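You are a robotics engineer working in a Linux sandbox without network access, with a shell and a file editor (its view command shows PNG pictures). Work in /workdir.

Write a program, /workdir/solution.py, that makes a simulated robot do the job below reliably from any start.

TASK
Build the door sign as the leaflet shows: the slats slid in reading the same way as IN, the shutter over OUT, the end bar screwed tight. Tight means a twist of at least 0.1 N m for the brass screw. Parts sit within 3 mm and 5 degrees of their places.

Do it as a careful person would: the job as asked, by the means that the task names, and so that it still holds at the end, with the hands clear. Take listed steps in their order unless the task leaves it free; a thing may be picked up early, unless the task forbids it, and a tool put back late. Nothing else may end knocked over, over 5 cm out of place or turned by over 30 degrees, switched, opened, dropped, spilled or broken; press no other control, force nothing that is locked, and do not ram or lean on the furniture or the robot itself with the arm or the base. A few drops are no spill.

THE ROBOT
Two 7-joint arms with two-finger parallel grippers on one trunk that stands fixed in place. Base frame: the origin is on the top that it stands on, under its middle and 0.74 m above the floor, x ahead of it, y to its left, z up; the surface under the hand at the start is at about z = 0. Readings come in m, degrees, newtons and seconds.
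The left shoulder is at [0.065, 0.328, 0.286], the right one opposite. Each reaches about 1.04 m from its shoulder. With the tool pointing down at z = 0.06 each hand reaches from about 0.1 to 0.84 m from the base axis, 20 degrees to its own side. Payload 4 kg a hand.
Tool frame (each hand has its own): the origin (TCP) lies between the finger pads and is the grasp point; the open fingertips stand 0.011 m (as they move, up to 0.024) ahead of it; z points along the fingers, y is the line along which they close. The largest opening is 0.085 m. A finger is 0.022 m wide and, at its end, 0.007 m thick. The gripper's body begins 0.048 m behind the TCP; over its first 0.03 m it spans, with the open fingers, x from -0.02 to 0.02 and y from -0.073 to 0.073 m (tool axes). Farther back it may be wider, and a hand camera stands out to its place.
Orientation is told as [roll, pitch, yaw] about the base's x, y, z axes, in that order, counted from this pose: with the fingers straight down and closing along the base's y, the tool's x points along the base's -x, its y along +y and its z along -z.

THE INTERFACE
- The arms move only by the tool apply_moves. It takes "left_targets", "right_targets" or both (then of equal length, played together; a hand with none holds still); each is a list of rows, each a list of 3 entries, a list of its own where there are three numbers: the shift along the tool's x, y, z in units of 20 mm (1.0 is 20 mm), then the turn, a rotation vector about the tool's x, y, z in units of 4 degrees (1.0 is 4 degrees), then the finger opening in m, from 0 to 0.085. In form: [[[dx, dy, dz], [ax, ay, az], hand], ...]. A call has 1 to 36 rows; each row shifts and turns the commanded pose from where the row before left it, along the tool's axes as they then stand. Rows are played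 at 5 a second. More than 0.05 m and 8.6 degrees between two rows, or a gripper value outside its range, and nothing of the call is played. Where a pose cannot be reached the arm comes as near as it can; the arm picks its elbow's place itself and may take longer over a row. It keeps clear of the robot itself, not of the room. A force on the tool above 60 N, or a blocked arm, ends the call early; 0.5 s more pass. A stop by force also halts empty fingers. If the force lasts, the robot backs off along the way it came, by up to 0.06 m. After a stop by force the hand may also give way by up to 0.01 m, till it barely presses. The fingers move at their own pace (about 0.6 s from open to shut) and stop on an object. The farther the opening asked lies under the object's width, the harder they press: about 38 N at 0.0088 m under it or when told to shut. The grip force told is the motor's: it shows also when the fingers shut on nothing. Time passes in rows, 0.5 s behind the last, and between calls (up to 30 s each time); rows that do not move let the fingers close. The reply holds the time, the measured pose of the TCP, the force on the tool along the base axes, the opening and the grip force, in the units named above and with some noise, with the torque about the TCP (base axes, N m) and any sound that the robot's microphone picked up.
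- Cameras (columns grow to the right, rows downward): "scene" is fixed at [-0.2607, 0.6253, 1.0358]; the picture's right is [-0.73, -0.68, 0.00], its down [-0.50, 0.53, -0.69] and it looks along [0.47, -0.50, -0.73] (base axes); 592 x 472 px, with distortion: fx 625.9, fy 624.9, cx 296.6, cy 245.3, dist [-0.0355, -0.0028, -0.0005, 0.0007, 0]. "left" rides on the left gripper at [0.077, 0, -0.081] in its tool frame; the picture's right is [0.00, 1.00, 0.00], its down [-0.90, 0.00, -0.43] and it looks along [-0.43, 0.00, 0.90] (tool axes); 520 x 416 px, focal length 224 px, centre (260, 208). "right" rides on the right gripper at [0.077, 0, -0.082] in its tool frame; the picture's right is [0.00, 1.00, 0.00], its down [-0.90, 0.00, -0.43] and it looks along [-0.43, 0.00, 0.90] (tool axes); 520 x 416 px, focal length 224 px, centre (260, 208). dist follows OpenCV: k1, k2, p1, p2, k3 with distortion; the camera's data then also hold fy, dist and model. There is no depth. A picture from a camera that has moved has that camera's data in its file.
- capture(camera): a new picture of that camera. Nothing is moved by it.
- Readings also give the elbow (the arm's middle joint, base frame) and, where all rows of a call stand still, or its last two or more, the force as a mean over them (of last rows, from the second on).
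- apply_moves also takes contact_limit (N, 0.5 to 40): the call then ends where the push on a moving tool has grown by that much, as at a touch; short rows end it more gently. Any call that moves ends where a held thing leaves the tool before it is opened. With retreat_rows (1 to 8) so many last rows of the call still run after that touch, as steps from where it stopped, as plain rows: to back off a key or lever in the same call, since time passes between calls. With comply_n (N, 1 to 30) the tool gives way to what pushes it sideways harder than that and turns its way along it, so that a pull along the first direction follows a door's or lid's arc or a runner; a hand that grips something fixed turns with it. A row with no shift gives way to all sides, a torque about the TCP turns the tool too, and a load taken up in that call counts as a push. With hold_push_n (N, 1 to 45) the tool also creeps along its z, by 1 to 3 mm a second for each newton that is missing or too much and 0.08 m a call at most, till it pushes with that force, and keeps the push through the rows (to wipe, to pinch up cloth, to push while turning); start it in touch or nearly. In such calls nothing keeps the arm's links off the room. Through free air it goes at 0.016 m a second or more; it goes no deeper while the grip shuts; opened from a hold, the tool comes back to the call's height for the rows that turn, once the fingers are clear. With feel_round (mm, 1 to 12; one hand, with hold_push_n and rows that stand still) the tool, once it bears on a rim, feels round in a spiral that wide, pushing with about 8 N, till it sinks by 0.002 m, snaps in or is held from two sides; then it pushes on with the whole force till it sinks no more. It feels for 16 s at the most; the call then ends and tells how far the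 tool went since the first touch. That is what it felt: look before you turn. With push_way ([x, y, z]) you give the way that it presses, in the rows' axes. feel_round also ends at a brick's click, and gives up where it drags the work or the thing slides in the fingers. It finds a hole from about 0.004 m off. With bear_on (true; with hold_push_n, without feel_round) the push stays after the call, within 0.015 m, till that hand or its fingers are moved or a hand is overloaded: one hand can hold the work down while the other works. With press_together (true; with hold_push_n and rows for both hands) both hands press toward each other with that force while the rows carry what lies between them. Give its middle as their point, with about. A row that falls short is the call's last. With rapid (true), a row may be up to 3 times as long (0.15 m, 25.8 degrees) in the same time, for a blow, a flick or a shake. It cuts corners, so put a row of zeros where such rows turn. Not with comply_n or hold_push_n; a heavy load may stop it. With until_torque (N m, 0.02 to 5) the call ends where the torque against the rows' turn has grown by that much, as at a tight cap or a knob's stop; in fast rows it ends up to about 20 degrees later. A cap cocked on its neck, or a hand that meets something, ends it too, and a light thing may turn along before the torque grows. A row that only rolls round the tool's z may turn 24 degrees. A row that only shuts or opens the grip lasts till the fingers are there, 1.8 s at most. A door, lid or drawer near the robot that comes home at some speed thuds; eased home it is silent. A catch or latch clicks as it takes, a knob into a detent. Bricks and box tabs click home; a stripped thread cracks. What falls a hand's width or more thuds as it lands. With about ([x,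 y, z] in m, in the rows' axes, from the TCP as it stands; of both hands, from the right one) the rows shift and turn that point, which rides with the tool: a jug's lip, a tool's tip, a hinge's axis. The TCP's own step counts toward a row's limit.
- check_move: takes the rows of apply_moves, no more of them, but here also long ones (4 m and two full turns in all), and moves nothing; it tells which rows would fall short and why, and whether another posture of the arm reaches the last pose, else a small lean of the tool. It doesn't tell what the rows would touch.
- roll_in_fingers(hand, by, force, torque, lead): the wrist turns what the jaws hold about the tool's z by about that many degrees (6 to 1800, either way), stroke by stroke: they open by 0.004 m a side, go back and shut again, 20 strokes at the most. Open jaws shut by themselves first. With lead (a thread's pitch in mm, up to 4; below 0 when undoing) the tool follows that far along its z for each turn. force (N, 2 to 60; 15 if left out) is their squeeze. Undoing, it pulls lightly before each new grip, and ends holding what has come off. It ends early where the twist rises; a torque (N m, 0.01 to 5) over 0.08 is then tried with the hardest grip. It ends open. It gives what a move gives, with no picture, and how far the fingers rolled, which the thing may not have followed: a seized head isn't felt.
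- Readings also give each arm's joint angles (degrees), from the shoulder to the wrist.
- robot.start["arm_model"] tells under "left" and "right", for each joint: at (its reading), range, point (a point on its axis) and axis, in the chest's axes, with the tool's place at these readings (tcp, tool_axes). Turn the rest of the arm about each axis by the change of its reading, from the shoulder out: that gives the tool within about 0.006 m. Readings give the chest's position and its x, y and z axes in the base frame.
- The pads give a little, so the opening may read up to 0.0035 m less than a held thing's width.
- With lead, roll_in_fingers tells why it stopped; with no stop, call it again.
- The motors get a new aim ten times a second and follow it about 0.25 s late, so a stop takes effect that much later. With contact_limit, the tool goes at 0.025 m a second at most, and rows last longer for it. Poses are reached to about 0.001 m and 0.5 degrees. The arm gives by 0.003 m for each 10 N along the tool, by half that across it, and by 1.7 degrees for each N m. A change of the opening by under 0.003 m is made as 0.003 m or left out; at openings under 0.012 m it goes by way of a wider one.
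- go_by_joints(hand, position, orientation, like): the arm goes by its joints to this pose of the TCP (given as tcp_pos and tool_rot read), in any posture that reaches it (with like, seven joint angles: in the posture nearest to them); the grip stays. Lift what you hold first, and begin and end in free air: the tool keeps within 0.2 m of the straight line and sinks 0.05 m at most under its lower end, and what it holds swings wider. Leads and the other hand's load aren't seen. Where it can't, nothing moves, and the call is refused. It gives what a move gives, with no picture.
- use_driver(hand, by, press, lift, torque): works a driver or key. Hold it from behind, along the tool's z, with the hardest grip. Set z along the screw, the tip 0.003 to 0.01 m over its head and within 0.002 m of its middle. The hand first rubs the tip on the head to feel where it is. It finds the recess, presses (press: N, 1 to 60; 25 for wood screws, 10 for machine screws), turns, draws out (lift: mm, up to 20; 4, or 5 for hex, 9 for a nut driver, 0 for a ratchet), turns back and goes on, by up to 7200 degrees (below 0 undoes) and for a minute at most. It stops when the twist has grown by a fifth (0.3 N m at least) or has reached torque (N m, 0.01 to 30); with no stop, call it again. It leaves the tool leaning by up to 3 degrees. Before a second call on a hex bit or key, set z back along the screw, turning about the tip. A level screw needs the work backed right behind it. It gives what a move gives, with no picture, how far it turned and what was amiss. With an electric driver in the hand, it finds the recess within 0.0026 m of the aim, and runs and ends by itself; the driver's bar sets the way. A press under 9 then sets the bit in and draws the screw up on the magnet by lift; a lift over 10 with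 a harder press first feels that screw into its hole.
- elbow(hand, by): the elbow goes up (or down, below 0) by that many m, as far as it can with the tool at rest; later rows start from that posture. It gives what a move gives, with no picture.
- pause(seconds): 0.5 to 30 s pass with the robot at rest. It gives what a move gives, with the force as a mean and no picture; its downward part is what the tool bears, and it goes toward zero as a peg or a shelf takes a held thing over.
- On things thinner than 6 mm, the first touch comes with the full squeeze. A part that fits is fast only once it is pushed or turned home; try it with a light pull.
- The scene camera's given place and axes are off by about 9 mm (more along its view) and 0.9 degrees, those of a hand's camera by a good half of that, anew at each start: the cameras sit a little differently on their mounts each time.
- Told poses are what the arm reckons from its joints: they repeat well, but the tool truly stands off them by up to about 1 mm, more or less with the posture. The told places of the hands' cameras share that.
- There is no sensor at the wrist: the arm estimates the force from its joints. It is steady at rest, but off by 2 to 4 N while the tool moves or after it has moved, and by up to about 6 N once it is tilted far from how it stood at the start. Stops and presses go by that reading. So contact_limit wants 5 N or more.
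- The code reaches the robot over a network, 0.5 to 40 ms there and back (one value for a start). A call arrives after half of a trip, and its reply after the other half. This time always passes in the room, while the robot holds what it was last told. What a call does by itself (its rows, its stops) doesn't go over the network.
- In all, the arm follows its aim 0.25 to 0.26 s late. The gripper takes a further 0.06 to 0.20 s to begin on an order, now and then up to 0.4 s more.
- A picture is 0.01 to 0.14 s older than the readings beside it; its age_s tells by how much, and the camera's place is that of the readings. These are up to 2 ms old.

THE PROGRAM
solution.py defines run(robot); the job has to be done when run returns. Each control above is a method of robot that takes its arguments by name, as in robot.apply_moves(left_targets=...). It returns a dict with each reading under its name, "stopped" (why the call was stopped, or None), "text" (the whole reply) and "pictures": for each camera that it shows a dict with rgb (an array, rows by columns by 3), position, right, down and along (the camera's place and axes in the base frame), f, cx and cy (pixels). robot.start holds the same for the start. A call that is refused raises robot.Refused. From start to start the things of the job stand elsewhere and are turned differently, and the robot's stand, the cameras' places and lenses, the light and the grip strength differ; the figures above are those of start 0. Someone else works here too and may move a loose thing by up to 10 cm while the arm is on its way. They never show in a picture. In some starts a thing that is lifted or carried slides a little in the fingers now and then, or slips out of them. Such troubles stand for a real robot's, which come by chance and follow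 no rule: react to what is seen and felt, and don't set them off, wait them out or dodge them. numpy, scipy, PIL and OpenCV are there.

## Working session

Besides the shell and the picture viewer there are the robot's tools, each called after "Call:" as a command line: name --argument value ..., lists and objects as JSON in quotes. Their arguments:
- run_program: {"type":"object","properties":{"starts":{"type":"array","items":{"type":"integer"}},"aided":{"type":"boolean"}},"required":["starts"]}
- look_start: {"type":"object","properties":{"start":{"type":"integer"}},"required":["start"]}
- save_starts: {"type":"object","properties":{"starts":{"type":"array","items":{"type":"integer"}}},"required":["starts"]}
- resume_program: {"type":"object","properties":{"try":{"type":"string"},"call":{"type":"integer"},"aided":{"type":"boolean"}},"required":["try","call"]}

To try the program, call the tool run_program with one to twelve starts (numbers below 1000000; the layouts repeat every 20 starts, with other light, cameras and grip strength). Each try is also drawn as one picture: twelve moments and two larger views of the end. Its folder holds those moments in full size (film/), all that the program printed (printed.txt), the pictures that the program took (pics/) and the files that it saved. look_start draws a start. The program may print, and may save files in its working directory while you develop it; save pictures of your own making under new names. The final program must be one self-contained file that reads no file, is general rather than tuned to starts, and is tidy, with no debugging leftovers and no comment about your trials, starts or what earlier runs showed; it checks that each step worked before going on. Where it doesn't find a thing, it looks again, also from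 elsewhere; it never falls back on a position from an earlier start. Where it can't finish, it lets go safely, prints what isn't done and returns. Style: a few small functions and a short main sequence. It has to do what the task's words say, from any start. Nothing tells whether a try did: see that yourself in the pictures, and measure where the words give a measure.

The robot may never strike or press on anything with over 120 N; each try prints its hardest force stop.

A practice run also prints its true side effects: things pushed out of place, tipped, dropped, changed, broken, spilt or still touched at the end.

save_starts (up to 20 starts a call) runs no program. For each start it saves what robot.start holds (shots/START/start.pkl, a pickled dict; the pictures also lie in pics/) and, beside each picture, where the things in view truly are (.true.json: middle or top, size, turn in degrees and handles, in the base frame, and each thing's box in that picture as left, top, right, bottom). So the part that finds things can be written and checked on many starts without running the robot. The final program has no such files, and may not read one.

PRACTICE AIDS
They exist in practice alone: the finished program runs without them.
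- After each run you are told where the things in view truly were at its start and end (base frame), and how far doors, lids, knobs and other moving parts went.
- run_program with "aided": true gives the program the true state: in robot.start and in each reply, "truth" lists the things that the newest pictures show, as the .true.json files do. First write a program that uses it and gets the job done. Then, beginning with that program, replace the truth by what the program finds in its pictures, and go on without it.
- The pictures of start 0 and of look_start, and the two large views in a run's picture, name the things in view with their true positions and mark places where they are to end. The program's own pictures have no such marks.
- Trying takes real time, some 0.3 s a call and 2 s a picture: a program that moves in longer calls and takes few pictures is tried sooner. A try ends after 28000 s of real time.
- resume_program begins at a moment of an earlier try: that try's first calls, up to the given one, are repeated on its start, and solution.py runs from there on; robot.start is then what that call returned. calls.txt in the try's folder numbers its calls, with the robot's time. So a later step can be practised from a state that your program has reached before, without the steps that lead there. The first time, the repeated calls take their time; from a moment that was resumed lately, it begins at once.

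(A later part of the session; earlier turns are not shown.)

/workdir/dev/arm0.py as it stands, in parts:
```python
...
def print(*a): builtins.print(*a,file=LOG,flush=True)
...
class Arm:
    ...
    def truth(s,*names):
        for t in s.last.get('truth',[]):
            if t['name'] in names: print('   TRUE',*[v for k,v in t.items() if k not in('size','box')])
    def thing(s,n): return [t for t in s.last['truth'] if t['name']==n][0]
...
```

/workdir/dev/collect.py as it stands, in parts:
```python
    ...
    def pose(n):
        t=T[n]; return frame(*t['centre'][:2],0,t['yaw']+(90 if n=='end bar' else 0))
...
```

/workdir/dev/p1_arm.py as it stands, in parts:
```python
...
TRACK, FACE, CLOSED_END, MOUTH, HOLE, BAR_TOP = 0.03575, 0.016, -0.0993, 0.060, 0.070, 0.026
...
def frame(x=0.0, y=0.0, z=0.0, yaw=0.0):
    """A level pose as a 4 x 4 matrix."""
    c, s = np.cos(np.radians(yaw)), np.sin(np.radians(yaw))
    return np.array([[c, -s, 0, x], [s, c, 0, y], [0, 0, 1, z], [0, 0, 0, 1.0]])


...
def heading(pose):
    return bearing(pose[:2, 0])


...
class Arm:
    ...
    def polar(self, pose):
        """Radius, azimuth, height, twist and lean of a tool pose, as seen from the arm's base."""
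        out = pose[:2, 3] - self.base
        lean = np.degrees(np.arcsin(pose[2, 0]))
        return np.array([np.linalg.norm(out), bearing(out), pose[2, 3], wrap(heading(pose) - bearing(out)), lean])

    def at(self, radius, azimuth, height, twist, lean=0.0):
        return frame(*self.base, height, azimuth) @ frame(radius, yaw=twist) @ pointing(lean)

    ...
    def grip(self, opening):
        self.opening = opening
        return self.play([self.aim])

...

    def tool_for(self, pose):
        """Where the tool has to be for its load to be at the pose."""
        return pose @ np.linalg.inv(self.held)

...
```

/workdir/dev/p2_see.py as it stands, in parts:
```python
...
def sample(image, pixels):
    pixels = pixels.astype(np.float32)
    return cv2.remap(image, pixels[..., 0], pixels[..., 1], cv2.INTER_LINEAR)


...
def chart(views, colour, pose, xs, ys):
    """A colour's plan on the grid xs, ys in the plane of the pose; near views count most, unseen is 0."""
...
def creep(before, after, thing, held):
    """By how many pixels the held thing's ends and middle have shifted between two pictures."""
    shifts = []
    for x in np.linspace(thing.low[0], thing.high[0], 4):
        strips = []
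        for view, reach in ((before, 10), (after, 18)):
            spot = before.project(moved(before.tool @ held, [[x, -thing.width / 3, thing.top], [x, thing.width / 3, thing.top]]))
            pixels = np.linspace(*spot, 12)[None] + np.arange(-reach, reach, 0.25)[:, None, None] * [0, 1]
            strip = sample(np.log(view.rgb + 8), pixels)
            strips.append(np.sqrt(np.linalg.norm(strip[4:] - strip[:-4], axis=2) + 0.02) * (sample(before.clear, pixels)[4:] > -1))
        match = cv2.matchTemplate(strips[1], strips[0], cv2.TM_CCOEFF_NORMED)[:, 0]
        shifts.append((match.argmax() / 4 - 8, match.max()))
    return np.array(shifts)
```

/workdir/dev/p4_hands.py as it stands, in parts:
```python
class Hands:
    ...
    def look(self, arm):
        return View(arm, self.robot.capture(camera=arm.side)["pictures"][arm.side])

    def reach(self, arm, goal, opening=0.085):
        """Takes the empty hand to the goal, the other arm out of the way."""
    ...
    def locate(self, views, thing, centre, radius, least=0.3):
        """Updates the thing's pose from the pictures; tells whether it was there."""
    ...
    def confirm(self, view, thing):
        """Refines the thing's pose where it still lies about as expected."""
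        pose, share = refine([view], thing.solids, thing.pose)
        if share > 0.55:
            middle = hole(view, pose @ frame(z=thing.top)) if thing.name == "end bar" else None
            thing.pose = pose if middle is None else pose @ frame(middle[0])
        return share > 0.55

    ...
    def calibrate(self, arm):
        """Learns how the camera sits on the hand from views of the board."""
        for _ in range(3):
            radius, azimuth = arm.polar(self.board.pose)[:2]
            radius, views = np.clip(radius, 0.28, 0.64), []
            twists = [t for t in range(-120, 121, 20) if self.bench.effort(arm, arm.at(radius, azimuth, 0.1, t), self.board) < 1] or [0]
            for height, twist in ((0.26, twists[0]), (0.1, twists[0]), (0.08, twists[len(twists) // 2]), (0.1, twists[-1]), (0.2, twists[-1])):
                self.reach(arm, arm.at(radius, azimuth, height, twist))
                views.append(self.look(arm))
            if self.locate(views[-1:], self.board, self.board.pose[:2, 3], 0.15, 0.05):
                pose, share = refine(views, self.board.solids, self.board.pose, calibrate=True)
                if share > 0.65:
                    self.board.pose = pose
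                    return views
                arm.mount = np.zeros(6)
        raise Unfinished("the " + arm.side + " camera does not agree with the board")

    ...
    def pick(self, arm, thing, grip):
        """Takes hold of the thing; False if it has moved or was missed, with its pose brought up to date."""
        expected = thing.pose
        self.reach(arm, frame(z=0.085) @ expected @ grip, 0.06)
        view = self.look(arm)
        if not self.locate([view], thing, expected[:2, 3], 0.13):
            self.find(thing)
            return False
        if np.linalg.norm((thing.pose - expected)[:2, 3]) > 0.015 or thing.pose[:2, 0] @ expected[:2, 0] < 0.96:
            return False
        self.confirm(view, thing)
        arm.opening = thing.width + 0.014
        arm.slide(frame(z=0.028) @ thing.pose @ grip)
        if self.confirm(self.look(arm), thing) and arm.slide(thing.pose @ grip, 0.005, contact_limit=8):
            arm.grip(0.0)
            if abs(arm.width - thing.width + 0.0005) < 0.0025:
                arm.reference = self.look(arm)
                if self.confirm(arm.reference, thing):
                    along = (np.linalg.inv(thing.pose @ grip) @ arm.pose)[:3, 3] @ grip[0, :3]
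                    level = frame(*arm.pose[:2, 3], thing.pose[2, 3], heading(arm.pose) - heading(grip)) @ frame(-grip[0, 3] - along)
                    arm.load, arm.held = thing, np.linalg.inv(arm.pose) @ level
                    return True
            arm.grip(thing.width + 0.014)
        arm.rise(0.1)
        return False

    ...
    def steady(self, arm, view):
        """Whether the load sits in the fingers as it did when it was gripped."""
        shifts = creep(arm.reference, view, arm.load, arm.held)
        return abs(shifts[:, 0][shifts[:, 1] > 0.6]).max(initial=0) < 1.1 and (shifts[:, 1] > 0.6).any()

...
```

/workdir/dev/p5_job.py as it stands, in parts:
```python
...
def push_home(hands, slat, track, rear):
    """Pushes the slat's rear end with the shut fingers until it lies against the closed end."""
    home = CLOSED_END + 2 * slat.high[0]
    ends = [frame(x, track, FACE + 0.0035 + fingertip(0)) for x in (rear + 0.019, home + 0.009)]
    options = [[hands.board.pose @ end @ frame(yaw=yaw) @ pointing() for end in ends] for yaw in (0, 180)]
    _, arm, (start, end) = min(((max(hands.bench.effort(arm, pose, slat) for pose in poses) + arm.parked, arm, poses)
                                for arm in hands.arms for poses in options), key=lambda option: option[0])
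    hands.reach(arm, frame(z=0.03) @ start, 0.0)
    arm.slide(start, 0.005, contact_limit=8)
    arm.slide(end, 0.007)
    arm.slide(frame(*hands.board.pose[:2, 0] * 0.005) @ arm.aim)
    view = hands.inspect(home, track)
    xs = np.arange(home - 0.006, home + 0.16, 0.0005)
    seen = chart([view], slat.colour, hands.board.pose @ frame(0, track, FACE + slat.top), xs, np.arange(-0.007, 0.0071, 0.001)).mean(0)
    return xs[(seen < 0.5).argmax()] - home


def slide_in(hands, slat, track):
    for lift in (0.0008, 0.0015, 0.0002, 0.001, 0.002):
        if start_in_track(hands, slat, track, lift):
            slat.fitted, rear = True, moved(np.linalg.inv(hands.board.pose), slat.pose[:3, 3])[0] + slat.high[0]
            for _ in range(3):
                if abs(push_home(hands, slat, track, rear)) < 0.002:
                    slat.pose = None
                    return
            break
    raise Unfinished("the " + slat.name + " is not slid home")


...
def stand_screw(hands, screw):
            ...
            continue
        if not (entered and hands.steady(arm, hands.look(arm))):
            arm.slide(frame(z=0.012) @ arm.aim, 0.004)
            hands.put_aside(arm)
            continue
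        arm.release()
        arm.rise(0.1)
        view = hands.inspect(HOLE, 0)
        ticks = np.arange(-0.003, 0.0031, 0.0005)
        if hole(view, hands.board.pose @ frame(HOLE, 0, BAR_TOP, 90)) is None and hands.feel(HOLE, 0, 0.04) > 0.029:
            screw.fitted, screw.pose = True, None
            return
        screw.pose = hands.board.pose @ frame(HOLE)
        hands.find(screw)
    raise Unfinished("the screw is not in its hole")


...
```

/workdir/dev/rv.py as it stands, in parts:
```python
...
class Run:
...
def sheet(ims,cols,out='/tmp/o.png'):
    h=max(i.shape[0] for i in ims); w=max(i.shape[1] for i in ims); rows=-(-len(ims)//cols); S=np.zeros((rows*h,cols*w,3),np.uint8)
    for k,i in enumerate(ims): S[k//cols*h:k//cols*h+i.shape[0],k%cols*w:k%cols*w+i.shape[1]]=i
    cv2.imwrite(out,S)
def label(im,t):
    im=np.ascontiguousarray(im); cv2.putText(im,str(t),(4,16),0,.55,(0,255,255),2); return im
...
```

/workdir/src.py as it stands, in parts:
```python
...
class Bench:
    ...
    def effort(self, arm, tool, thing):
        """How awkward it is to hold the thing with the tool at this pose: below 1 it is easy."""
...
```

View /tmp/o.png

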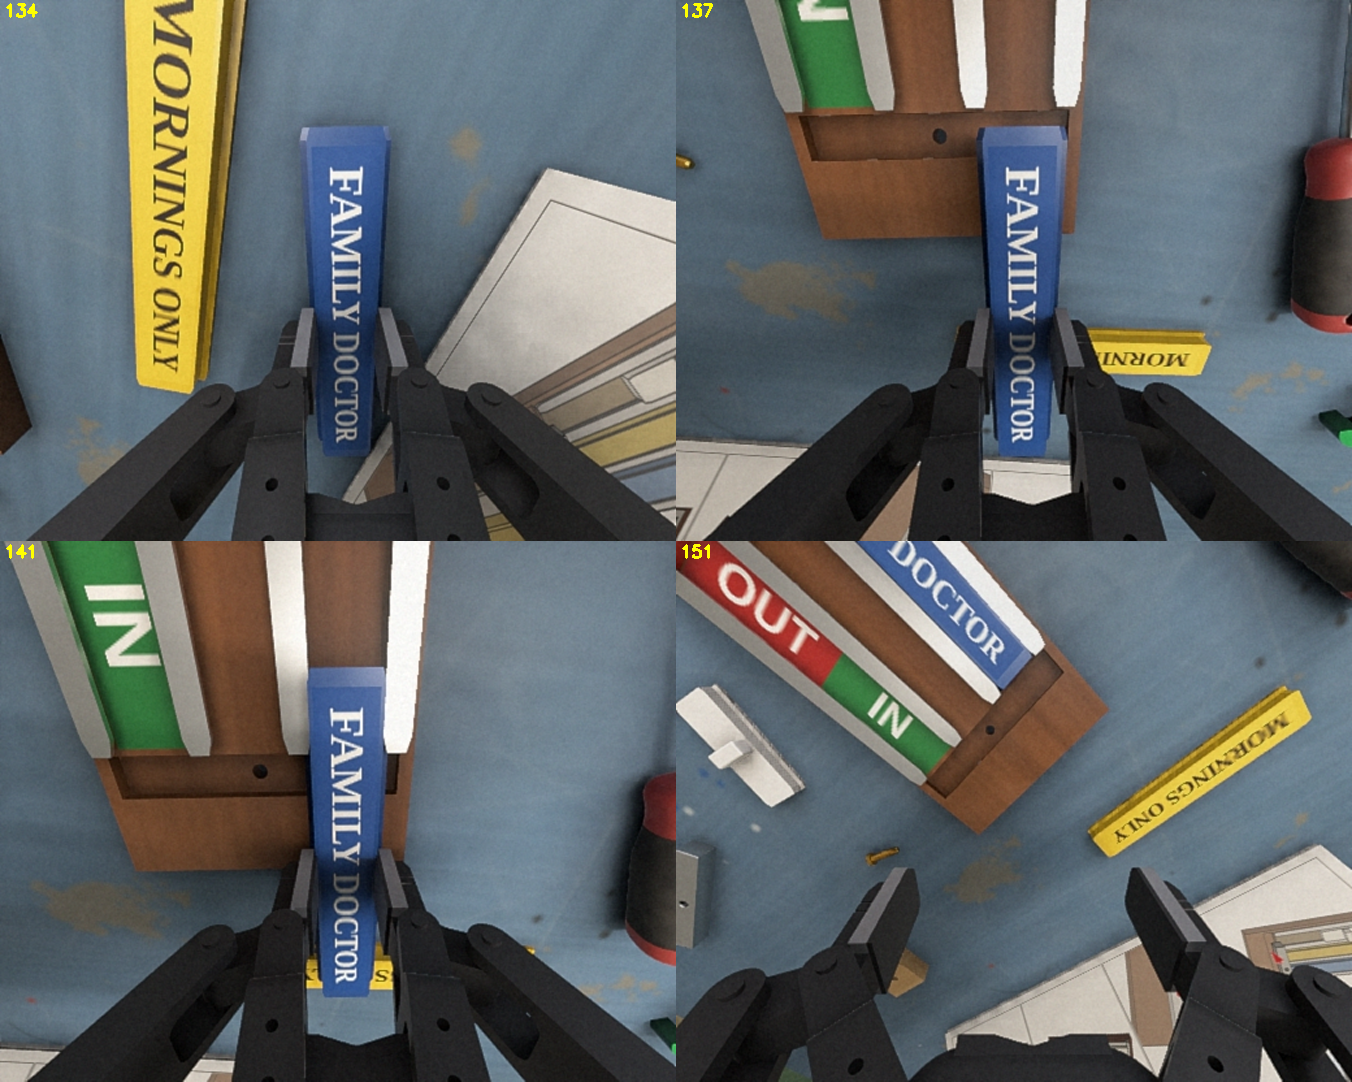

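```bash
cd /workdir
python3 - <<'E'
import re
p='dev/p4_hands.py'; s=open(p).read()
old=s[s.index("            radius, azimuth = arm.polar(self.board.pose)[:2]\n            radius, views"):s.index("            if self.locate(views[-1:], self.board")]
new='''            radius, azimuth = arm.polar(self.board.pose)[:2]
            radius, views = np.clip(radius, 0.28, 0.64), []
            for aside, height, twist in ((0.13, 0.22, 0), (0.03, 0.1, 120), (0, 0.08, 0), (-0.03, 0.1, -120), (-0.13, 0.22, 0)):
                poses = [arm.at(radius, azimuth + np.degrees(aside / radius) * arm.sign, height, t) for t in range(-120, 121, 20)]
                self.reach(arm, min(poses, key=lambda pose: self.bench.effort(arm, pose, self.board) + abs(arm.polar(pose)[3] - twist) / 100))
                views.append(self.look(arm))
'''
s=s.replace(old,new)
old=s[s.index("                arm.reference = self.look(arm)\n"):s.index("            arm.grip(thing.width + 0.014)\n")]
new='''                arm.reference, thing.pose = self.look(arm), arm.squared(thing.pose, grip)
                if self.confirm(arm.reference, thing):
                    arm.load, arm.held = thing, np.linalg.inv(arm.pose) @ arm.squared(thing.pose, grip)
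                    return True
'''
s=s.replace(old,new)
s=s.replace("return abs(shifts[:, 0][shifts[:, 1] > 0.6]).max(initial=0) < 1.1 and (shifts[:, 1] > 0.6).any()","return abs(shifts[:, 0][shifts[:, 1] > 0.8]).max(initial=0) < 1.1 and (shifts[:, 1] > 0.8).any()")
open(p,'w').write(s)
p='dev/p1_arm.py'; s=open(p).read()
s=s.replace('''    def tool_for(self, pose):''','''    def squared(self, pose, grip):
        """Where a thing that lay at the pose is once the fingers have centred it and turned it square."""
        centred = frame(*self.pose[:2, 3], pose[2, 3], heading(self.pose) - heading(grip))
        return centred @ frame(centred[:2, 0] @ (pose - centred)[:2, 3])

    def tool_for(self, pose):''')
open(p,'w').write(s)
p='dev/p2_see.py'; s=open(p).read()
s=s.replace(" + 0.02) * (sample(before.clear, pixels)[4:] > -1))"," + 0.02))").replace("thing.high[0], 4):","thing.high[0], 5):")
open(p,'w').write(s)
p='dev/p5_job.py'; s=open(p).read()
old=s[s.index("    seen = chart([view], slat.colour"):s.index("\n\ndef slide_in")]
new='''    plane = hands.board.pose @ frame(0, track, FACE + 0.007)
    bare = sum(chart([view], colour, plane, xs, np.arange(-0.007, 0.0071, 0.001)).mean(0) for colour in ("wood", "green"))
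    return xs[(bare > 0.5).argmax()] - home
'''
s=s.replace(old,new).replace("        ticks = np.arange(-0.003, 0.0031, 0.0005)\n","")
open(p,'w').write(s)
E
cat dev/build.sh; dev/build.sh log; python3 -c "import solution" ; rm -f log.txt
```

```text
#!/bin/bash
cd /workdir; cat dev/p[0-9]_*.py > src.py; cat src.py > solution.py; for h in "$@"; do cat dev/$h.py >> solution.py; done; python -m py_compile solution.py
```

Call:
run_program --starts '[0,3,8,11,15,9]' --aided true

```text
start 0: the program ran to its end; ended at 301 s after 177 calls; force stops 0; side effects: none; picture: runs/021_start0/film.png
truly, at the start (base frame, m): door sign board middle [0.21, 0.083, 0.012], turned -88.0 degrees; name slat middle [0.468, 0.16, 0.006], turned -90.0 degrees; hours slat middle [0.373, 0.062, 0.006], turned 118.0 degrees; shutter middle [0.34, -0.152, 0.011], turned 117.0 degrees; end bar middle [0.478, -0.025, 0.008], turned 7.0 degrees; brass screw middle [0.382, 0.208, 0.004], turned 147.0 degrees; screw holder middle [0.418, -0.135, 0.009], turned -90.0 degrees; leaflet middle [0.632, 0.07, 0.133], turned -90.0 degrees; cross screwdriver middle [0.218, 0.29, 0.015], turned -156.0 degrees; letter c middle [0.441, 0.401, 0.008], turned -104.0 degrees; mug middle [0.65, -0.31, 0.048], turned 130.0 degrees; letter e middle [0.433, 0.48, 0.008], turned -84.0 degrees; letter i middle [0.441, 0.56, 0.008], turned -110.0 degrees
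truly, at the end (base frame, m): door sign board middle [0.21, 0.083, 0.012], turned -88.0 degrees; name slat middle [0.313, 0.056, 0.006], turned -81.0 degrees; hours slat middle [0.373, 0.062, 0.006], turned 118.0 degrees; shutter middle [0.34, -0.152, 0.011], turned 117.0 degrees; end bar middle [0.478, -0.025, 0.008], turned 7.0 degrees; brass screw middle [0.382, 0.209, 0.004], turned 86.0 degrees; cross screwdriver middle [0.218, 0.29, 0.015], turned -156.0 degrees; name board middle [0.298, 0.68, 0.013], turned -90.0 degrees; letter e middle [0.433, 0.48, 0.008], turned -84.0 degrees; letter i middle [0.441, 0.56, 0.008], turned -110.0 degrees; letter a middle [0.433, 0.64, 0.008], turned -80.0 degrees; letter c middle [0.441, 0.401, 0.008], turned -104.0 degrees
Stopped: the name slat could not be brought to the board. Not done: slide in the name slat, slide in the hours slat, slide the shutter over OUT, set the end bar, put in the screw, tighten the screw

start 3: the program ran to its end; ended at 159 s after 74 calls; force stops 0; side effects: none; picture: runs/021_start3/film.png
truly, at the start (base frame, m): door sign board middle [0.171, 0.112, 0.012], turned -99.0 degrees; name slat middle [0.422, 0.196, 0.006], turned -89.0 degrees; hours slat middle [0.323, 0.123, 0.006], turned -89.0 degrees; shutter middle [0.401, -0.046, 0.011], turned 158.0 degrees; end bar middle [0.282, -0.24, 0.008], turned -100.0 degrees; brass screw middle [0.324, -0.079, 0.004], turned -169.0 degrees; leaflet middle [0.57, 0.134, 0.133], turned -92.0 degrees; letter c middle [0.391, 0.401, 0.008], turned -104.0 degrees; letter e middle [0.383, 0.48, 0.008], turned -84.0 degrees; screw holder middle [0.368, -0.135, 0.009], turned -90.0 degrees; cross screwdriver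 middle [0.227, 0.342, 0.015], turned 176.0 degrees; insulating tape middle [0.61, 0.51, 0.01], turned 90.0 degrees; letter i middle [0.391, 0.56, 0.008], turned -110.0 degrees; mug middle [0.6, -0.31, 0.048], turned 130.0 degrees; letter a middle [0.383, 0.64, 0.008], turned -80.0 degrees
truly, at the end (base frame, m): door sign board middle [0.171, 0.112, 0.012], turned -99.0 degrees; hours slat middle [0.323, 0.123, 0.006], turned -89.0 degrees; shutter middle [0.401, -0.046, 0.011], turned 158.0 degrees; end bar middle [0.282, -0.24, 0.008], turned -100.0 degrees; brass screw middle [0.324, -0.079, 0.004], turned -169.0 degrees; cross screwdriver middle [0.227, 0.342, 0.015], turned 176.0 degrees; name board middle [0.248, 0.68, 0.013], turned -90.0 degrees; letter e middle [0.383, 0.48, 0.008], turned -84.0 degrees; letter i middle [0.391, 0.56, 0.008], turned -110.0 degrees; letter c middle [0.391, 0.401, 0.008], turned -104.0 degrees
Stopped: the right camera does not agree with the board. Not done: find the parts, make room at the board's mouth, slide in the name slat, slide in the hours slat, slide the shutter over OUT, set the end bar, put in the screw, tighten the screw

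start 8: the program ran to its end; ended at 118 s after 58 calls; force stops 0; side effects: none; picture: runs/021_start8/film.png
truly, at the start (base frame, m): door sign board middle [0.237, 0.114, 0.012], turned -44.0 degrees; name slat middle [0.489, 0.055, 0.006], turned 87.0 degrees; hours slat middle [0.431, 0.213, 0.006], turned -93.0 degrees; shutter middle [0.178, -0.135, 0.011], turned 107.0 degrees; end bar middle [0.327, -0.24, 0.008], turned -143.0 degrees; brass screw middle [0.404, -0.043, 0.004], turned -77.0 degrees; leaflet middle [0.635, 0.096, 0.133], turned -90.0 degrees; letter c middle [0.441, 0.401, 0.008], turned -104.0 degrees; screw holder middle [0.418, -0.135, 0.009], turned -90.0 degrees; cross screwdriver middle [0.268, 0.346, 0.015], turned -145.0 degrees; letter e middle [0.433, 0.48, 0.008], turned -84.0 degrees; letter i middle [0.441, 0.56, 0.008], turned -110.0 degrees; insulating tape middle [0.66, 0.51, 0.01], turned 90.0 degrees; mug middle [0.65, -0.31, 0.048], turned 130.0 degrees
truly, at the end (base frame, m): door sign board middle [0.178, 0.051, 0.012], turned -34.0 degrees; name slat middle [0.489, 0.055, 0.006], turned 87.0 degrees; hours slat middle [0.431, 0.213, 0.006], turned -93.0 degrees; shutter middle [0.178, -0.135, 0.011], turned 107.0 degrees; end bar middle [0.327, -0.24, 0.008], turned -143.0 degrees; brass screw middle [0.404, -0.043, 0.004], turned -77.0 degrees; cross screwdriver middle [0.268, 0.346, 0.015], turned -145.0 degrees; name board middle [0.298, 0.68, 0.013], turned -90.0 degrees; letter e middle [0.433, 0.48, 0.008], turned -84.0 degrees; letter c middle [0.441, 0.401, 0.008], turned -104.0 degrees
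Stopped: the left camera does not agree with the board. Not done: find the parts, make room at the board's mouth, slide in the name slat, slide in the hours slat, slide the shutter over OUT, set the end bar, put in the screw, tighten the screw

start 11: the program ran to its end; ended at 258 s after 154 calls; force stops 0; side effects: none; picture: runs/021_start11/film.png
truly, at the start (base frame, m): door sign board middle [0.243, 0.131, 0.012], turned -104.0 degrees; name slat middle [0.462, 0.129, 0.006], turned -86.0 degrees; hours slat middle [0.373, 0.165, 0.006], turned -99.0 degrees; shutter middle [0.307, -0.108, 0.011], turned -82.0 degrees; end bar middle [0.335, -0.227, 0.008], turned 145.0 degrees; brass screw middle [0.543, -0.194, 0.004], turned 66.0 degrees; cross screwdriver middle [0.381, 0.303, 0.015], turned 178.0 degrees; screw holder middle [0.418, -0.135, 0.009], turned -90.0 degrees; letter c middle [0.441, 0.401, 0.008], turned -104.0 degrees; leaflet middle [0.623, 0.075, 0.133], turned -92.0 degrees; letter e middle [0.433, 0.48, 0.008], turned -84.0 degrees; letter i middle [0.441, 0.56, 0.008], turned -110.0 degrees; mug middle [0.65, -0.31, 0.048], turned 130.0 degrees; insulating tape middle [0.66, 0.51, 0.01], turned 90.0 degrees
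truly, at the end (base frame, m): door sign board middle [0.243, 0.131, 0.012], turned -104.0 degrees; name slat middle [0.254, -0.033, 0.016], turned -94.0 degrees; hours slat middle [0.373, 0.165, 0.006], turned -99.0 degrees; shutter middle [0.307, -0.108, 0.011], turned -82.0 degrees; end bar middle [0.335, -0.227, 0.008], turned 145.0 degrees; name board middle [0.298, 0.68, 0.013], turned -90.0 degrees
Stopped: the name slat could not be brought to the board. Not done: slide in the name slat, slide in the hours slat, slide the shutter over OUT, set the end bar, put in the screw, tighten the screw

start 15: the program ran to its end; ended at 305 s after 182 calls; force stops 0; side effects: none; picture: runs/021_start15/film.png
truly, at the start (base frame, m): door sign board middle [0.224, 0.078, 0.012], turned 8.0 degrees; name slat middle [0.478, 0.155, 0.006], turned -92.0 degrees; hours slat middle [0.41, 0.179, 0.006], turned -85.0 degrees; shutter middle [0.2, -0.055, 0.011], turned 170.0 degrees; end bar middle [0.245, -0.205, 0.008], turned 25.0 degrees; brass screw middle [0.317, -0.045, 0.004], turned 71.0 degrees; letter c middle [0.441, 0.401, 0.008], turned -104.0 degrees; leaflet middle [0.621, 0.033, 0.133], turned -89.0 degrees; screw holder middle [0.418, -0.135, 0.009], turned -90.0 degrees; letter e middle [0.433, 0.48, 0.008], turned -84.0 degrees; cross screwdriver middle [0.271, 0.269, 0.015], turned -155.0 degrees; insulating tape middle [0.66, 0.51, 0.01], turned 90.0 degrees; letter i middle [0.441, 0.56, 0.008], turned -110.0 degrees; mug middle [0.65, -0.31, 0.048], turned 130.0 degrees; letter a middle [0.433, 0.64, 0.008], turned -80.0 degrees
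truly, at the end (base frame, m): door sign board middle [0.224, 0.079, 0.012], turned 9.0 degrees; name slat middle [0.198, 0.112, 0.022], turned 8.0 degrees; hours slat middle [0.373, 0.116, 0.016], turned -2.0 degrees; shutter middle [0.2, -0.055, 0.011], turned 170.0 degrees; end bar middle [0.245, -0.205, 0.008], turned 25.0 degrees; brass screw middle [0.317, -0.045, 0.004], turned 71.0 degrees; name board middle [0.298, 0.68, 0.013], turned -90.0 degrees; cross screwdriver middle [0.271, 0.269, 0.015], turned -155.0 degrees; letter e middle [0.433, 0.48, 0.008], turned -84.0 degrees; letter c middle [0.441, 0.401, 0.008], turned -104.0 degrees
Stopped: the hours slat could not be brought to the board. Not done: slide in the hours slat, slide the shutter over OUT, set the end bar, put in the screw, tighten the screw

start 9: the program ran to its end; ended at 297 s after 165 calls; force stops 0; side effects: none; picture: runs/021_start9/film.png
truly, at the start (base frame, m): door sign board middle [0.2, 0.006, 0.012], turned 59.0 degrees; name slat middle [0.465, 0.142, 0.006], turned 104.0 degrees; hours slat middle [0.383, 0.068, 0.006], turned -89.0 degrees; shutter middle [0.28, -0.307, 0.011], turned 117.0 degrees; end bar middle [0.48, -0.132, 0.008], turned 12.0 degrees; brass screw middle [0.442, 0.002, 0.004], turned 28.0 degrees; mug middle [0.65, -0.36, 0.048], turned 130.0 degrees; cross screwdriver middle [0.295, 0.234, 0.015], turned 180.0 degrees; leaflet middle [0.632, 0.02, 0.133], turned -90.0 degrees; screw holder middle [0.418, -0.185, 0.009], turned -90.0 degrees; letter c middle [0.441, 0.351, 0.008], turned -104.0 degrees; light switch rocker middle [0.736, -0.35, 0.553], turned to 7.0 degrees (shut -7.0, open 7.0); letter e middle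 [0.433, 0.43, 0.008], turned -84.0 degrees; letter i middle [0.441, 0.51, 0.008], turned -110.0 degrees
truly, at the end (base frame, m): door sign board middle [0.135, -0.007, 0.012], turned 58.0 degrees; name slat middle [0.418, 0.155, 0.006], turned 91.0 degrees; hours slat middle [0.386, 0.071, 0.006], turned -88.0 degrees; shutter middle [0.28, -0.307, 0.011], turned 117.0 degrees; end bar middle [0.48, -0.132, 0.008], turned 12.0 degrees; brass screw middle [0.442, 0.002, 0.004], turned 28.0 degrees; name board middle [0.298, 0.63, 0.013], turned -90.0 degrees; cross screwdriver middle [0.295, 0.234, 0.015], turned 180.0 degrees; letter e middle [0.433, 0.43, 0.008], turned -84.0 degrees; letter a middle [0.433, 0.59, 0.008], turned -80.0 degrees; letter i middle [0.441, 0.51, 0.008], turned -110.0 degrees
truly, parts that move: light switch rocker turns from -7 (shut) to 7 (open) degrees: 7 at the start, 7 to 7 on the way, 7 at the end
Stopped: the name slat could not be brought to the board. Not done: slide in the name slat, slide in the hours slat, slide the shutter over OUT, set the end bar, put in the screw, tighten the screw
```

```bash
cd /workdir; for s in 3 8; do cut -c1-200 runs/021_start$s/log.txt; done; head -40 runs/021_start0/log.txt | cut -c1-220; grep -h "calibrate ->" runs/021_start{9,11,15}/log.txt
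```

```text
   0    0  survey 
  14   28   locate  [6] board [0.3, 0.0] 0.85 0.15 -> True (164.2,108.1,0.0,-98.6) true(-4.9,6.1,12.0,-0.4)
  20   43   calibrate  L
  33   69    locate  [v33] board [0.164, 0.108] 0.15 0.05 -> True (175.7,117.6,0.0,-98.6) true(6.2,-3.8,12.0,-0.4)
  33   69   calibrate -> [5] [5.73, -3.654, 4.04, -4.284, 5.281, -2.008](170.3,112.2,0.0,-98.9) true(0.1,0.7,12.0,-0.1)
  33   69   calibrate  R
  49  107    locate  [v49] board [0.17, 0.112] 0.15 0.05 -> True (165.0,116.4,0.0,-99.1) true(3.4,6.6,12.0,0.1)
  60  128    locate  [v60] board [0.165, 0.116] 0.15 0.05 -> True (164.7,116.4,0.0,-99.0) true(3.4,6.9,12.0,0.0)
  65  139    ! r wanted (164.7,116.4,80.0,76.8) at (167.6,116.4,75.6,76.7) w85.2 None [80, 37, 5, 102, -4, 41, 4]
  71  148    locate  [v71] board [0.165, 0.116] 0.15 0.05 -> True (164.6,116.3,0.0,-99.0) true(3.3,7.0,12.0,0.0)
  74  159  END ho(-34.6,148.4,6.0,10.0)
   0    0  survey 
  14   27   locate  [6] board [0.3, 0.0] 0.85 0.15 -> True (233.5,112.7,-0.0,-43.2) true(1.6,3.3,12.0,-0.8)
  20   43   calibrate  L
  33   68    locate  [v33] board [0.234, 0.113] 0.15 0.05 -> True (190.7,51.3,-0.0,-33.6) true(-10.4,-7.3,12.0,-0.4)
  44   87    locate  [v44] board [0.191, 0.051] 0.15 0.05 -> True (188.8,50.3,0.0,-33.3) true(-9.4,-5.3,12.0,-0.7)
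  55  107    locate  [v55] board [0.189, 0.05] 0.15 0.05 -> True (188.9,50.5,0.0,-33.3) true(-9.4,-5.6,12.0,-0.7)
  58  118  END 
   0    0  survey 
  14   27   locate  [6] board [0.3, 0.0] 0.85 0.15 -> True (206.9,79.1,0.0,-90.8) true(-3.9,3.0,12.0,2.8)
  20   42   calibrate  L
  33   67    locate  [v33] board [0.207, 0.079] 0.15 0.05 -> True (206.7,87.2,0.0,-87.9) true(4.4,3.2,12.0,-0.1)
  33   67   calibrate -> [5] [0.378, -3.872, -1.328, -0.837, 7.209, 3.801](209.3,83.4,0.0,-87.9) true(0.4,0.7,12.0,-0.1)
  33   67   calibrate  R
  49  105    locate  [v49] board [0.209, 0.083] 0.15 0.05 -> True (209.9,75.9,0.0,-87.6) true(-7.1,0.4,12.0,-0.4)
  49  105   calibrate -> [5] [-1.203, -3.24, -5.087, -10.264, 1.057, -3.77](209.9,83.2,0.0,-88.1) true(0.2,0.1,12.0,0.1)
  49  105   locate  [16] name slat [0.21, 0.083] 0.55 0.1 -> True (467.4,159.7,-0.0,-89.7) true(-0.3,0.6,6.0,-0.3)
  49  105   locate  [16] hours slat [0.21, 0.083] 0.55 0.1 -> True (372.5,62.5,-0.0,117.8) true(-0.7,-0.2,6.0,0.2)
  49  105   locate  [16] end bar [0.21, 0.083] 0.55 0.1 -> True (477.8,-24.6,-0.0,96.6) true(-0.5,-0.2,8.0,0.4)
  49  105   locate  [16] shutter [0.21, 0.083] 0.55 0.1 -> True (339.0,-151.7,0.0,116.8) true(-0.7,-0.8,11.0,0.2)
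  49  105   locate  [16] screw [0.21, 0.083] 0.55 0.1 -> True (390.0,202.4,-0.0,149.1) true(-1.2,-0.7,4.0,-2.1)
  49  105  clear_lane 
  49  105  start_in_track  name slat 0.03575 0.0008
  49  105   fetch  name slat [(145.3,35.8,16.8,0.0)]
  49  105    pick  R name slat (0.0,0.0,28.0,180.0)
  51  126     locate  [v51] name slat [0.467, 0.16] 0.13 -> True (467.7,160.4,-0.0,-90.0) true(0.4,0.3,6.0,0.0)
  51  126     confirm  v51 name slat -> True s0.76 (467.7,160.4,-0.0,-90.1) true(0.4,0.3,6.0,0.1)
  53  128     confirm  v53 name slat -> True s0.85 (467.7,160.5,-0.0,-90.1) true(0.5,0.3,6.0,0.1)
  56  131     confirm  v56 name slat -> True s0.92 (467.7,160.5,-0.0,-90.2) true(0.5,0.3,6.0,0.2)
  56  131    pick -> True 
  56  131    carry  R (250.4,-60.8,16.8,-88.1)
  58  135    carry -> True 
  59  135    steady  R v59 -> False [[-1.5, 0.69], [-2.25, 0.95], [-3.75, 0.93], [-4.75, 0.91], [-5.0, 0.9]] true(0.3,0.2,2.5,0.4) tilt 0
  59  135    put_aside  R
  59  135     carry  R (449.9,173.2,0.0,-90.0)
  61  139     carry -> True 
  61  139     lower  R (449.9,173.2,0.0,-90.0)
  67  147     follow  v67 -> True s0.81 (210.6,82.9,0.0,-88.3) true(-0.1,-0.5,12.0,0.3)
  67  147    inspect  0.07 0 -> v67 ho(26.7,162.2,6.0,-154.0)
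  67  147    pick  R name slat (0.0,0.0,28.0,180.0)
  69  150     locate  [v69] name slat [0.45, 0.173] 0.13 -> True (450.5,175.5,0.0,-90.4) true(0.5,-0.5,6.0,0.4)
  69  150     confirm  v69 name slat -> True s0.82 (450.5,175.5,0.0,-90.4) true(0.5,-0.5,6.0,0.4)
  71  151     confirm  v71 name slat -> True s0.87 (450.4,175.4,-0.0,-90.5) true(0.4,-0.4,6.0,0.5)
  74  154     confirm  v74 name slat -> True s0.90 (450.6,175.3,-0.0,-90.7) true(0.3,0.4,6.0,0.7)
  74  154    pick -> True 
  74  154    carry  R (250.5,-61.3,16.8,-88.3)
  76  157     ! r wanted (250.5,-59.5,72.0,91.7) at (316.7,25.3,73.3,90.7) w0.0 stopped in row 6 (right hand): the held thing left the tool; the commanded pose is now the measured one 
  77  158     find  name slat
  33   69   calibrate -> [5] [-0.165, 5.232, -5.59, -4.125, -0.359, 1.243](199.8,6.7,-0.0,59.4) true(-0.5,-0.5,12.0,-0.4)
  49  107   calibrate -> [5] [0.526, 3.75, -3.998, 0.369, -3.311, 1.76](200.1,6.5,-0.0,59.4) true(-0.4,-0.1,12.0,-0.4)
  33   69   calibrate -> [5] [-1.361, -5.085, 4.887, 10.715, -0.668, -1.187](244.0,130.5,0.0,-103.5) true(-0.3,-1.1,12.0,-0.5)
  49  107   calibrate -> [5] [-1.955, 0.509, 5.677, -5.202, -6.935, -5.871](243.4,131.3,0.0,-103.7) true(0.4,-0.3,12.0,-0.3)
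  33   68   calibrate -> [5] [1.632, 4.988, -4.117, -0.417, -2.069, -1.379](224.3,77.9,-0.0,8.0) true(-0.3,0.1,12.0,0.0)
  49  106   calibrate -> [5] [-3.748, 0.609, -2.279, -5.33, -1.773, -5.798](223.6,78.9,-0.0,8.0) true(0.3,-0.9,12.0,-0.0)
```

```bash
cd /workdir; for s in 0 11 15 9; do echo == $s; grep -E "steady|!|follow|confirm  v[0-9]+ board|-> False|lower|push_home|END" runs/021_start$s/log.txt | cut -c1-200; done
```

```text
== 0
  59  135    steady  R v59 -> False [[-1.5, 0.69], [-2.25, 0.95], [-3.75, 0.93], [-4.75, 0.91], [-5.0, 0.9]] true(0.3,0.2,2.5,0.4) tilt 0
  61  139     lower  R (449.9,173.2,0.0,-90.0)
  67  147     follow  v67 -> True s0.81 (210.6,82.9,0.0,-88.3) true(-0.1,-0.5,12.0,0.3)
  76  157     ! r wanted (250.5,-59.5,72.0,91.7) at (316.7,25.3,73.3,90.7) w0.0 stopped in row 6 (right hand): the held thing left the tool; the commanded pose is now the measured one 
  84  169    carry -> False 
  86  171     locate  [v86] name slat [0.312, 0.056] 0.13 -> False (311.6,56.4,0.0,99.2) true(-0.6,-1.4,6.0,179.8)
  93  181    pick -> False 
  95  183     locate  [v95] name slat [0.312, 0.056] 0.13 -> False (311.8,55.7,-0.0,99.2) true(0.1,-1.2,6.0,179.8)
 102  194    pick -> False 
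 104  196     locate  [v104] name slat [0.312, 0.056] 0.13 -> False (311.5,55.8,0.0,99.3) true(-0.1,-1.5,6.0,179.7)
 111  207    pick -> False 
 113  208     locate  [v113] name slat [0.311, 0.056] 0.13 -> False (311.5,55.6,-0.0,99.2) true(0.1,-1.5,6.0,179.8)
 120  219    pick -> False 
 122  221     locate  [v122] name slat [0.312, 0.056] 0.13 -> False (311.6,55.8,-0.0,99.2) true(-0.0,-1.4,6.0,179.8)
 129  232    pick -> False 
 131  233     locate  [v131] name slat [0.312, 0.056] 0.13 -> False (311.8,55.7,-0.0,99.3) true(0.1,-1.3,6.0,179.7)
 138  244    pick -> False 
 140  246     locate  [v140] name slat [0.312, 0.056] 0.13 -> False (311.6,55.9,0.0,99.2) true(-0.1,-1.5,6.0,179.8)
 147  256    pick -> False 
 149  258     locate  [v149] name slat [0.312, 0.056] 0.13 -> False (311.7,55.8,-0.0,99.2) true(-0.0,-1.3,6.0,179.8)
 156  268    pick -> False 
 158  270     locate  [v158] name slat [0.312, 0.056] 0.13 -> False (311.7,55.7,-0.0,99.2) true(0.1,-1.4,6.0,179.8)
 165  281    pick -> False 
 167  283     locate  [v167] name slat [0.311, 0.056] 0.13 -> False (311.5,55.8,0.0,99.1) true(-0.0,-1.5,6.0,179.9)
 174  293    pick -> False 
 177  301  ! r wanted (60.0,-505.0,220.0,-180.0) at (53.8,-502.2,219.4,179.3) w85.3 None [-12, -31, 50, 136, 25, 67, -134]
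 177  301  END na(30.6,102.0,6.0,7.0) ho(26.7,162.2,6.0,-154.0)
== 11
  59  136    steady  R v59 -> False [[-0.25, 0.77], [-2.25, 0.98], [-4.0, 0.97], [-5.0, 0.98], [-6.0, 0.98]] true(0.0,-0.3,2.2,-0.4) tilt 0
  60  138      ! r wanted (244.3,-16.4,117.0,76.3) at (243.0,-15.3,108.6,76.5) w0.0 stopped in row 4 (right hand): the held thing left the tool; the commanded pose is now the measured one 
  67  148     carry -> False 
  69  153     follow  v69 -> True s0.76 (243.4,131.3,0.0,-103.8) true(0.4,-0.3,12.0,-0.2)
  76  174    pick -> False 
  84  182    pick -> False 
  92  191    pick -> False 
 100  199    pick -> False 
 104  201     confirm  v104 name slat -> False s0.54 (251.1,-33.1,0.0,-95.8) true(-0.8,-2.2,16.0,0.8)
 105  203    pick -> False 
 107  204     confirm  v107 name slat -> False s0.53 (251.0,-33.2,0.0,-95.9) true(-1.0,-2.1,16.0,0.9)
 113  211    pick -> False 
 116  213     ! l wanted (252.2,-33.3,56.0,-95.6) at (253.5,-32.1,51.1,-95.3) w39.6 None [31, 47, -48, 111, 50, 46, -12]
 121  218    pick -> False 
 129  227    pick -> False 
 133  229     confirm  v133 name slat -> False s0.55 (253.4,-33.5,0.0,-94.6) true(-0.5,-0.4,16.0,-1.4)
 134  230    pick -> False 
 142  238    pick -> False 
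 150  246    pick -> False 
 154  258  END na(156.5,50.3,16.0,10.0) ho(-64.4,117.9,6.0,5.0)
== 15
  56  143     confirm  v56 name slat -> False s0.32 (479.3,153.0,0.0,-92.1) true(-2.0,-1.4,6.0,0.1)
  64  153    steady  L v64 -> True [[0.25, 0.86], [0.0, 1.0], [0.0, 0.96], [0.0, 0.99], [0.0, 0.82]] true(-0.7,0.3,5.4,-0.3) tilt 0
  64  153    confirm  v64 board -> True s0.86 (224.4,79.9,-0.0,7.5) true(-0.6,-1.8,12.0,0.5)
  68  158   follow  v68 -> True s0.84 (223.8,80.9,-0.0,8.0) true(-0.1,-1.9,12.0,1.0)
  68  158   steady  L v68 -> True [[0.25, 0.86], [0.0, 0.99], [0.0, 0.95], [0.0, 0.99], [0.25, 0.61]] true(-1.1,0.5,5.9,0.1) tilt 0
  70  161  push_home  name slat 0.03575 0.1896
  78  177    follow  v78 -> True s1.00 (223.7,79.8,-0.0,8.5) true(0.1,-0.8,12.0,0.5)
  78  177  push_home -> 0.0015 
  85  183     confirm  v85 hours slat -> False s0.55 (412.9,178.8,-0.0,-85.4) true(-0.2,0.1,6.0,0.4)
  87  186    pick -> False 
  94  192     confirm  v94 hours slat -> False s0.53 (414.5,179.0,-0.0,-85.4) true(-0.0,-0.5,6.0,0.4)
  96  194    pick -> False 
 103  200     confirm  v103 hours slat -> False s0.54 (416.4,179.2,0.0,-85.4) true(0.1,-0.5,6.0,0.4)
 105  203    pick -> False 
 112  208     confirm  v112 hours slat -> False s0.54 (418.6,179.3,0.0,-85.4) true(0.3,-0.6,6.0,0.4)
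 114  212    pick -> False 
 123  222     ! l wanted (366.9,101.1,72.0,8.5) at (368.9,101.5,68.8,8.7) w0.0 stopped in row 14 (left hand): the held thing left the tool; the commanded pose is now the measured one 
 131  231      locate  [v127,v129,v131] hours slat [0.369, 0.102] 0.25 0.25 -> False (368.9,101.5,0.0,-86.0) true(-8.3,2.7,16.0,86.0)
 138  242    carry -> False 
 145  263    pick -> False 
 147  269    pick -> False 
 151  272     confirm  v151 hours slat -> False s0.50 (354.8,111.5,0.0,0.5) true(16.2,-1.6,16.0,-0.5)
 152  273    pick -> False 
 160  281    pick -> False 
 164  283     confirm  v164 hours slat -> False s0.50 (356.0,114.5,0.0,-1.5) true(16.0,-1.1,16.0,0.5)
 165  285    pick -> False 
 169  287     confirm  v169 hours slat -> False s0.48 (355.3,114.2,0.0,-1.1) true(16.7,-0.8,16.0,0.1)
 170  288    pick -> False 
 178  296    pick -> False 
 182  305  END na(-20.5,36.7,22.0,-1.0) ho(153.0,13.2,16.0,-11.0) sh(-44.7,-128.6,11.0,161.0) sc(72.5,-137.0,4.0,62.0)
== 9
  56  146    confirm  v56 board -> True s0.78 (200.0,6.0,-0.0,59.3) true(-0.0,0.0,12.0,-0.3)
  58  148    confirm  v58 board -> False s0.33 (200.0,6.0,-0.0,59.3) true(-37.0,40.9,12.0,-0.3)
  59  149   pick -> False 
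  61  153   pick -> False 
  76  187    steady  R v76 -> False [[-3.0, 0.78], [-3.75, 0.96], [-3.25, 0.94], [-2.0, 0.96], [0.75, 0.86]] true(-1.1,-0.4,2.4,-0.2) tilt 1
  78  191     lower  R (463.6,143.3,0.0,90.0)
  84  199     follow  v84 -> True s0.83 (134.9,-6.3,-0.0,58.5) true(-0.6,-0.5,12.0,-0.5)
  93  210     ! r wanted (179.6,135.1,72.0,58.5) at (344.7,158.4,74.4,76.1) w0.0 stopped in row 4 (right hand): the held thing left the tool; the commanded pose is now the measured one 
 101  221    carry -> False 
 106  230     ! r wanted (418.1,155.2,28.0,91.0) at (418.2,155.3,33.6,91.2) w39.3 stopped in row 7 (right hand): the force on the tool changed by as much as was asked; the commanded pose now lies on t
 107  232    pick -> False 
 112  236     ! r wanted (418.1,155.1,28.0,91.1) at (418.3,155.1,33.7,91.2) w39.3 stopped in row 7 (right hand): the force on the tool changed by as much as was asked; the commanded pose now lies on t
 113  238    pick -> False 
 118  242     ! r wanted (418.1,155.3,28.0,91.1) at (418.3,155.5,33.8,91.2) w39.3 stopped in row 7 (right hand): the force on the tool changed by as much as was asked; the commanded pose now lies on t
 119  244    pick -> False 
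 124  248     ! r wanted (418.0,155.0,28.0,91.1) at (418.6,155.0,33.7,91.2) w39.3 stopped in row 7 (right hand): the force on the tool changed by as much as was asked; the commanded pose now lies on t
 125  250    pick -> False 
 130  254     ! r wanted (418.2,155.1,28.0,91.1) at (418.9,155.2,33.7,91.2) w39.3 stopped in row 7 (right hand): the force on the tool changed by as much as was asked; the commanded pose now lies on t
 131  256    pick -> False 
 136  260     ! r wanted (418.5,155.2,28.0,91.1) at (418.8,155.4,33.8,91.2) w39.3 stopped in row 7 (right hand): the force on the tool changed by as much as was asked; the commanded pose now lies on t
 137  262    pick -> False 
 142  266     ! r wanted (418.0,155.1,28.0,91.1) at (418.6,155.5,33.8,91.2) w39.3 stopped in row 7 (right hand): the force on the tool changed by as much as was asked; the commanded pose now lies on t
 143  268    pick -> False 
 148  272     ! r wanted (418.1,155.1,28.0,91.0) at (419.0,155.5,33.8,91.2) w39.3 stopped in row 7 (right hand): the force on the tool changed by as much as was asked; the commanded pose now lies on t
 149  274    pick -> False 
 154  278     ! r wanted (418.2,155.1,28.0,91.0) at (419.0,155.9,33.7,91.2) w39.3 stopped in row 7 (right hand): the force on the tool changed by as much as was asked; the commanded pose now lies on t
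 155  280    pick -> False 
 160  284     ! r wanted (418.0,155.2,28.0,91.0) at (418.4,155.1,33.7,91.2) w39.3 stopped in row 7 (right hand): the force on the tool changed by as much as was asked; the commanded pose now lies on t
 161  286    pick -> False 
 165  297  END 
```

```bash
cd /workdir; python3 - <<'E'
import sys; sys.path.insert(0,'dev')
from rv import *
ims=[]
for s,ns in ((0,(86,)),(9,(103,105)),(11,(71,)),(15,(85,141))):
    R=Run('021_start%d'%s)
    for n in ns:
        n=min(R.index,key=lambda k:abs(k-n)); v=R[n]; ims.append(label(v.raw[...,::-1],'%d/%d'%(s,n)))
        print(s,n,[(k,t['centre'],t['yaw'],t['tilt'],t['foot_top_z']) for k,t in v.truth.items() if 'slat' in k])
sheet(ims,3)
E
```

```text
0 86 [('name slat', [0.313, 0.056, 0.006], -81.0, 180, [0.0, 0.011]), ('hours slat', [0.373, 0.062, 0.006], 118.0, 0, [0.0, 0.011])]
9 103 [('name slat', [0.418, 0.155, 0.006], 91.0, 0, [0.0, 0.011]), ('hours slat', [0.383, 0.068, 0.006], -89.0, 0, [0.0, 0.011])]
9 105 [('name slat', [0.418, 0.155, 0.006], 91.0, 0, [0.0, 0.011]), ('hours slat', [0.383, 0.068, 0.006], -89.0, 0, [0.0, 0.011])]
11 69 [('name slat', [0.248, -0.031, 0.016], -99.0, 8, [-0.001, 0.032]), ('hours slat', [0.373, 0.165, 0.006], -99.0, 0, [0.0, 0.011])]
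15 85 [('name slat', [0.198, 0.112, 0.022], 8.0, 0, [0.016, 0.027]), ('hours slat', [0.413, 0.179, 0.006], -85.0, 0, [0.0, 0.011])]
15 138 [('name slat', [0.198, 0.112, 0.022], 8.0, 0, [0.016, 0.027]), ('hours slat', [0.371, 0.11, 0.016], 0.0, 8, [-0.001, 0.033])]
```

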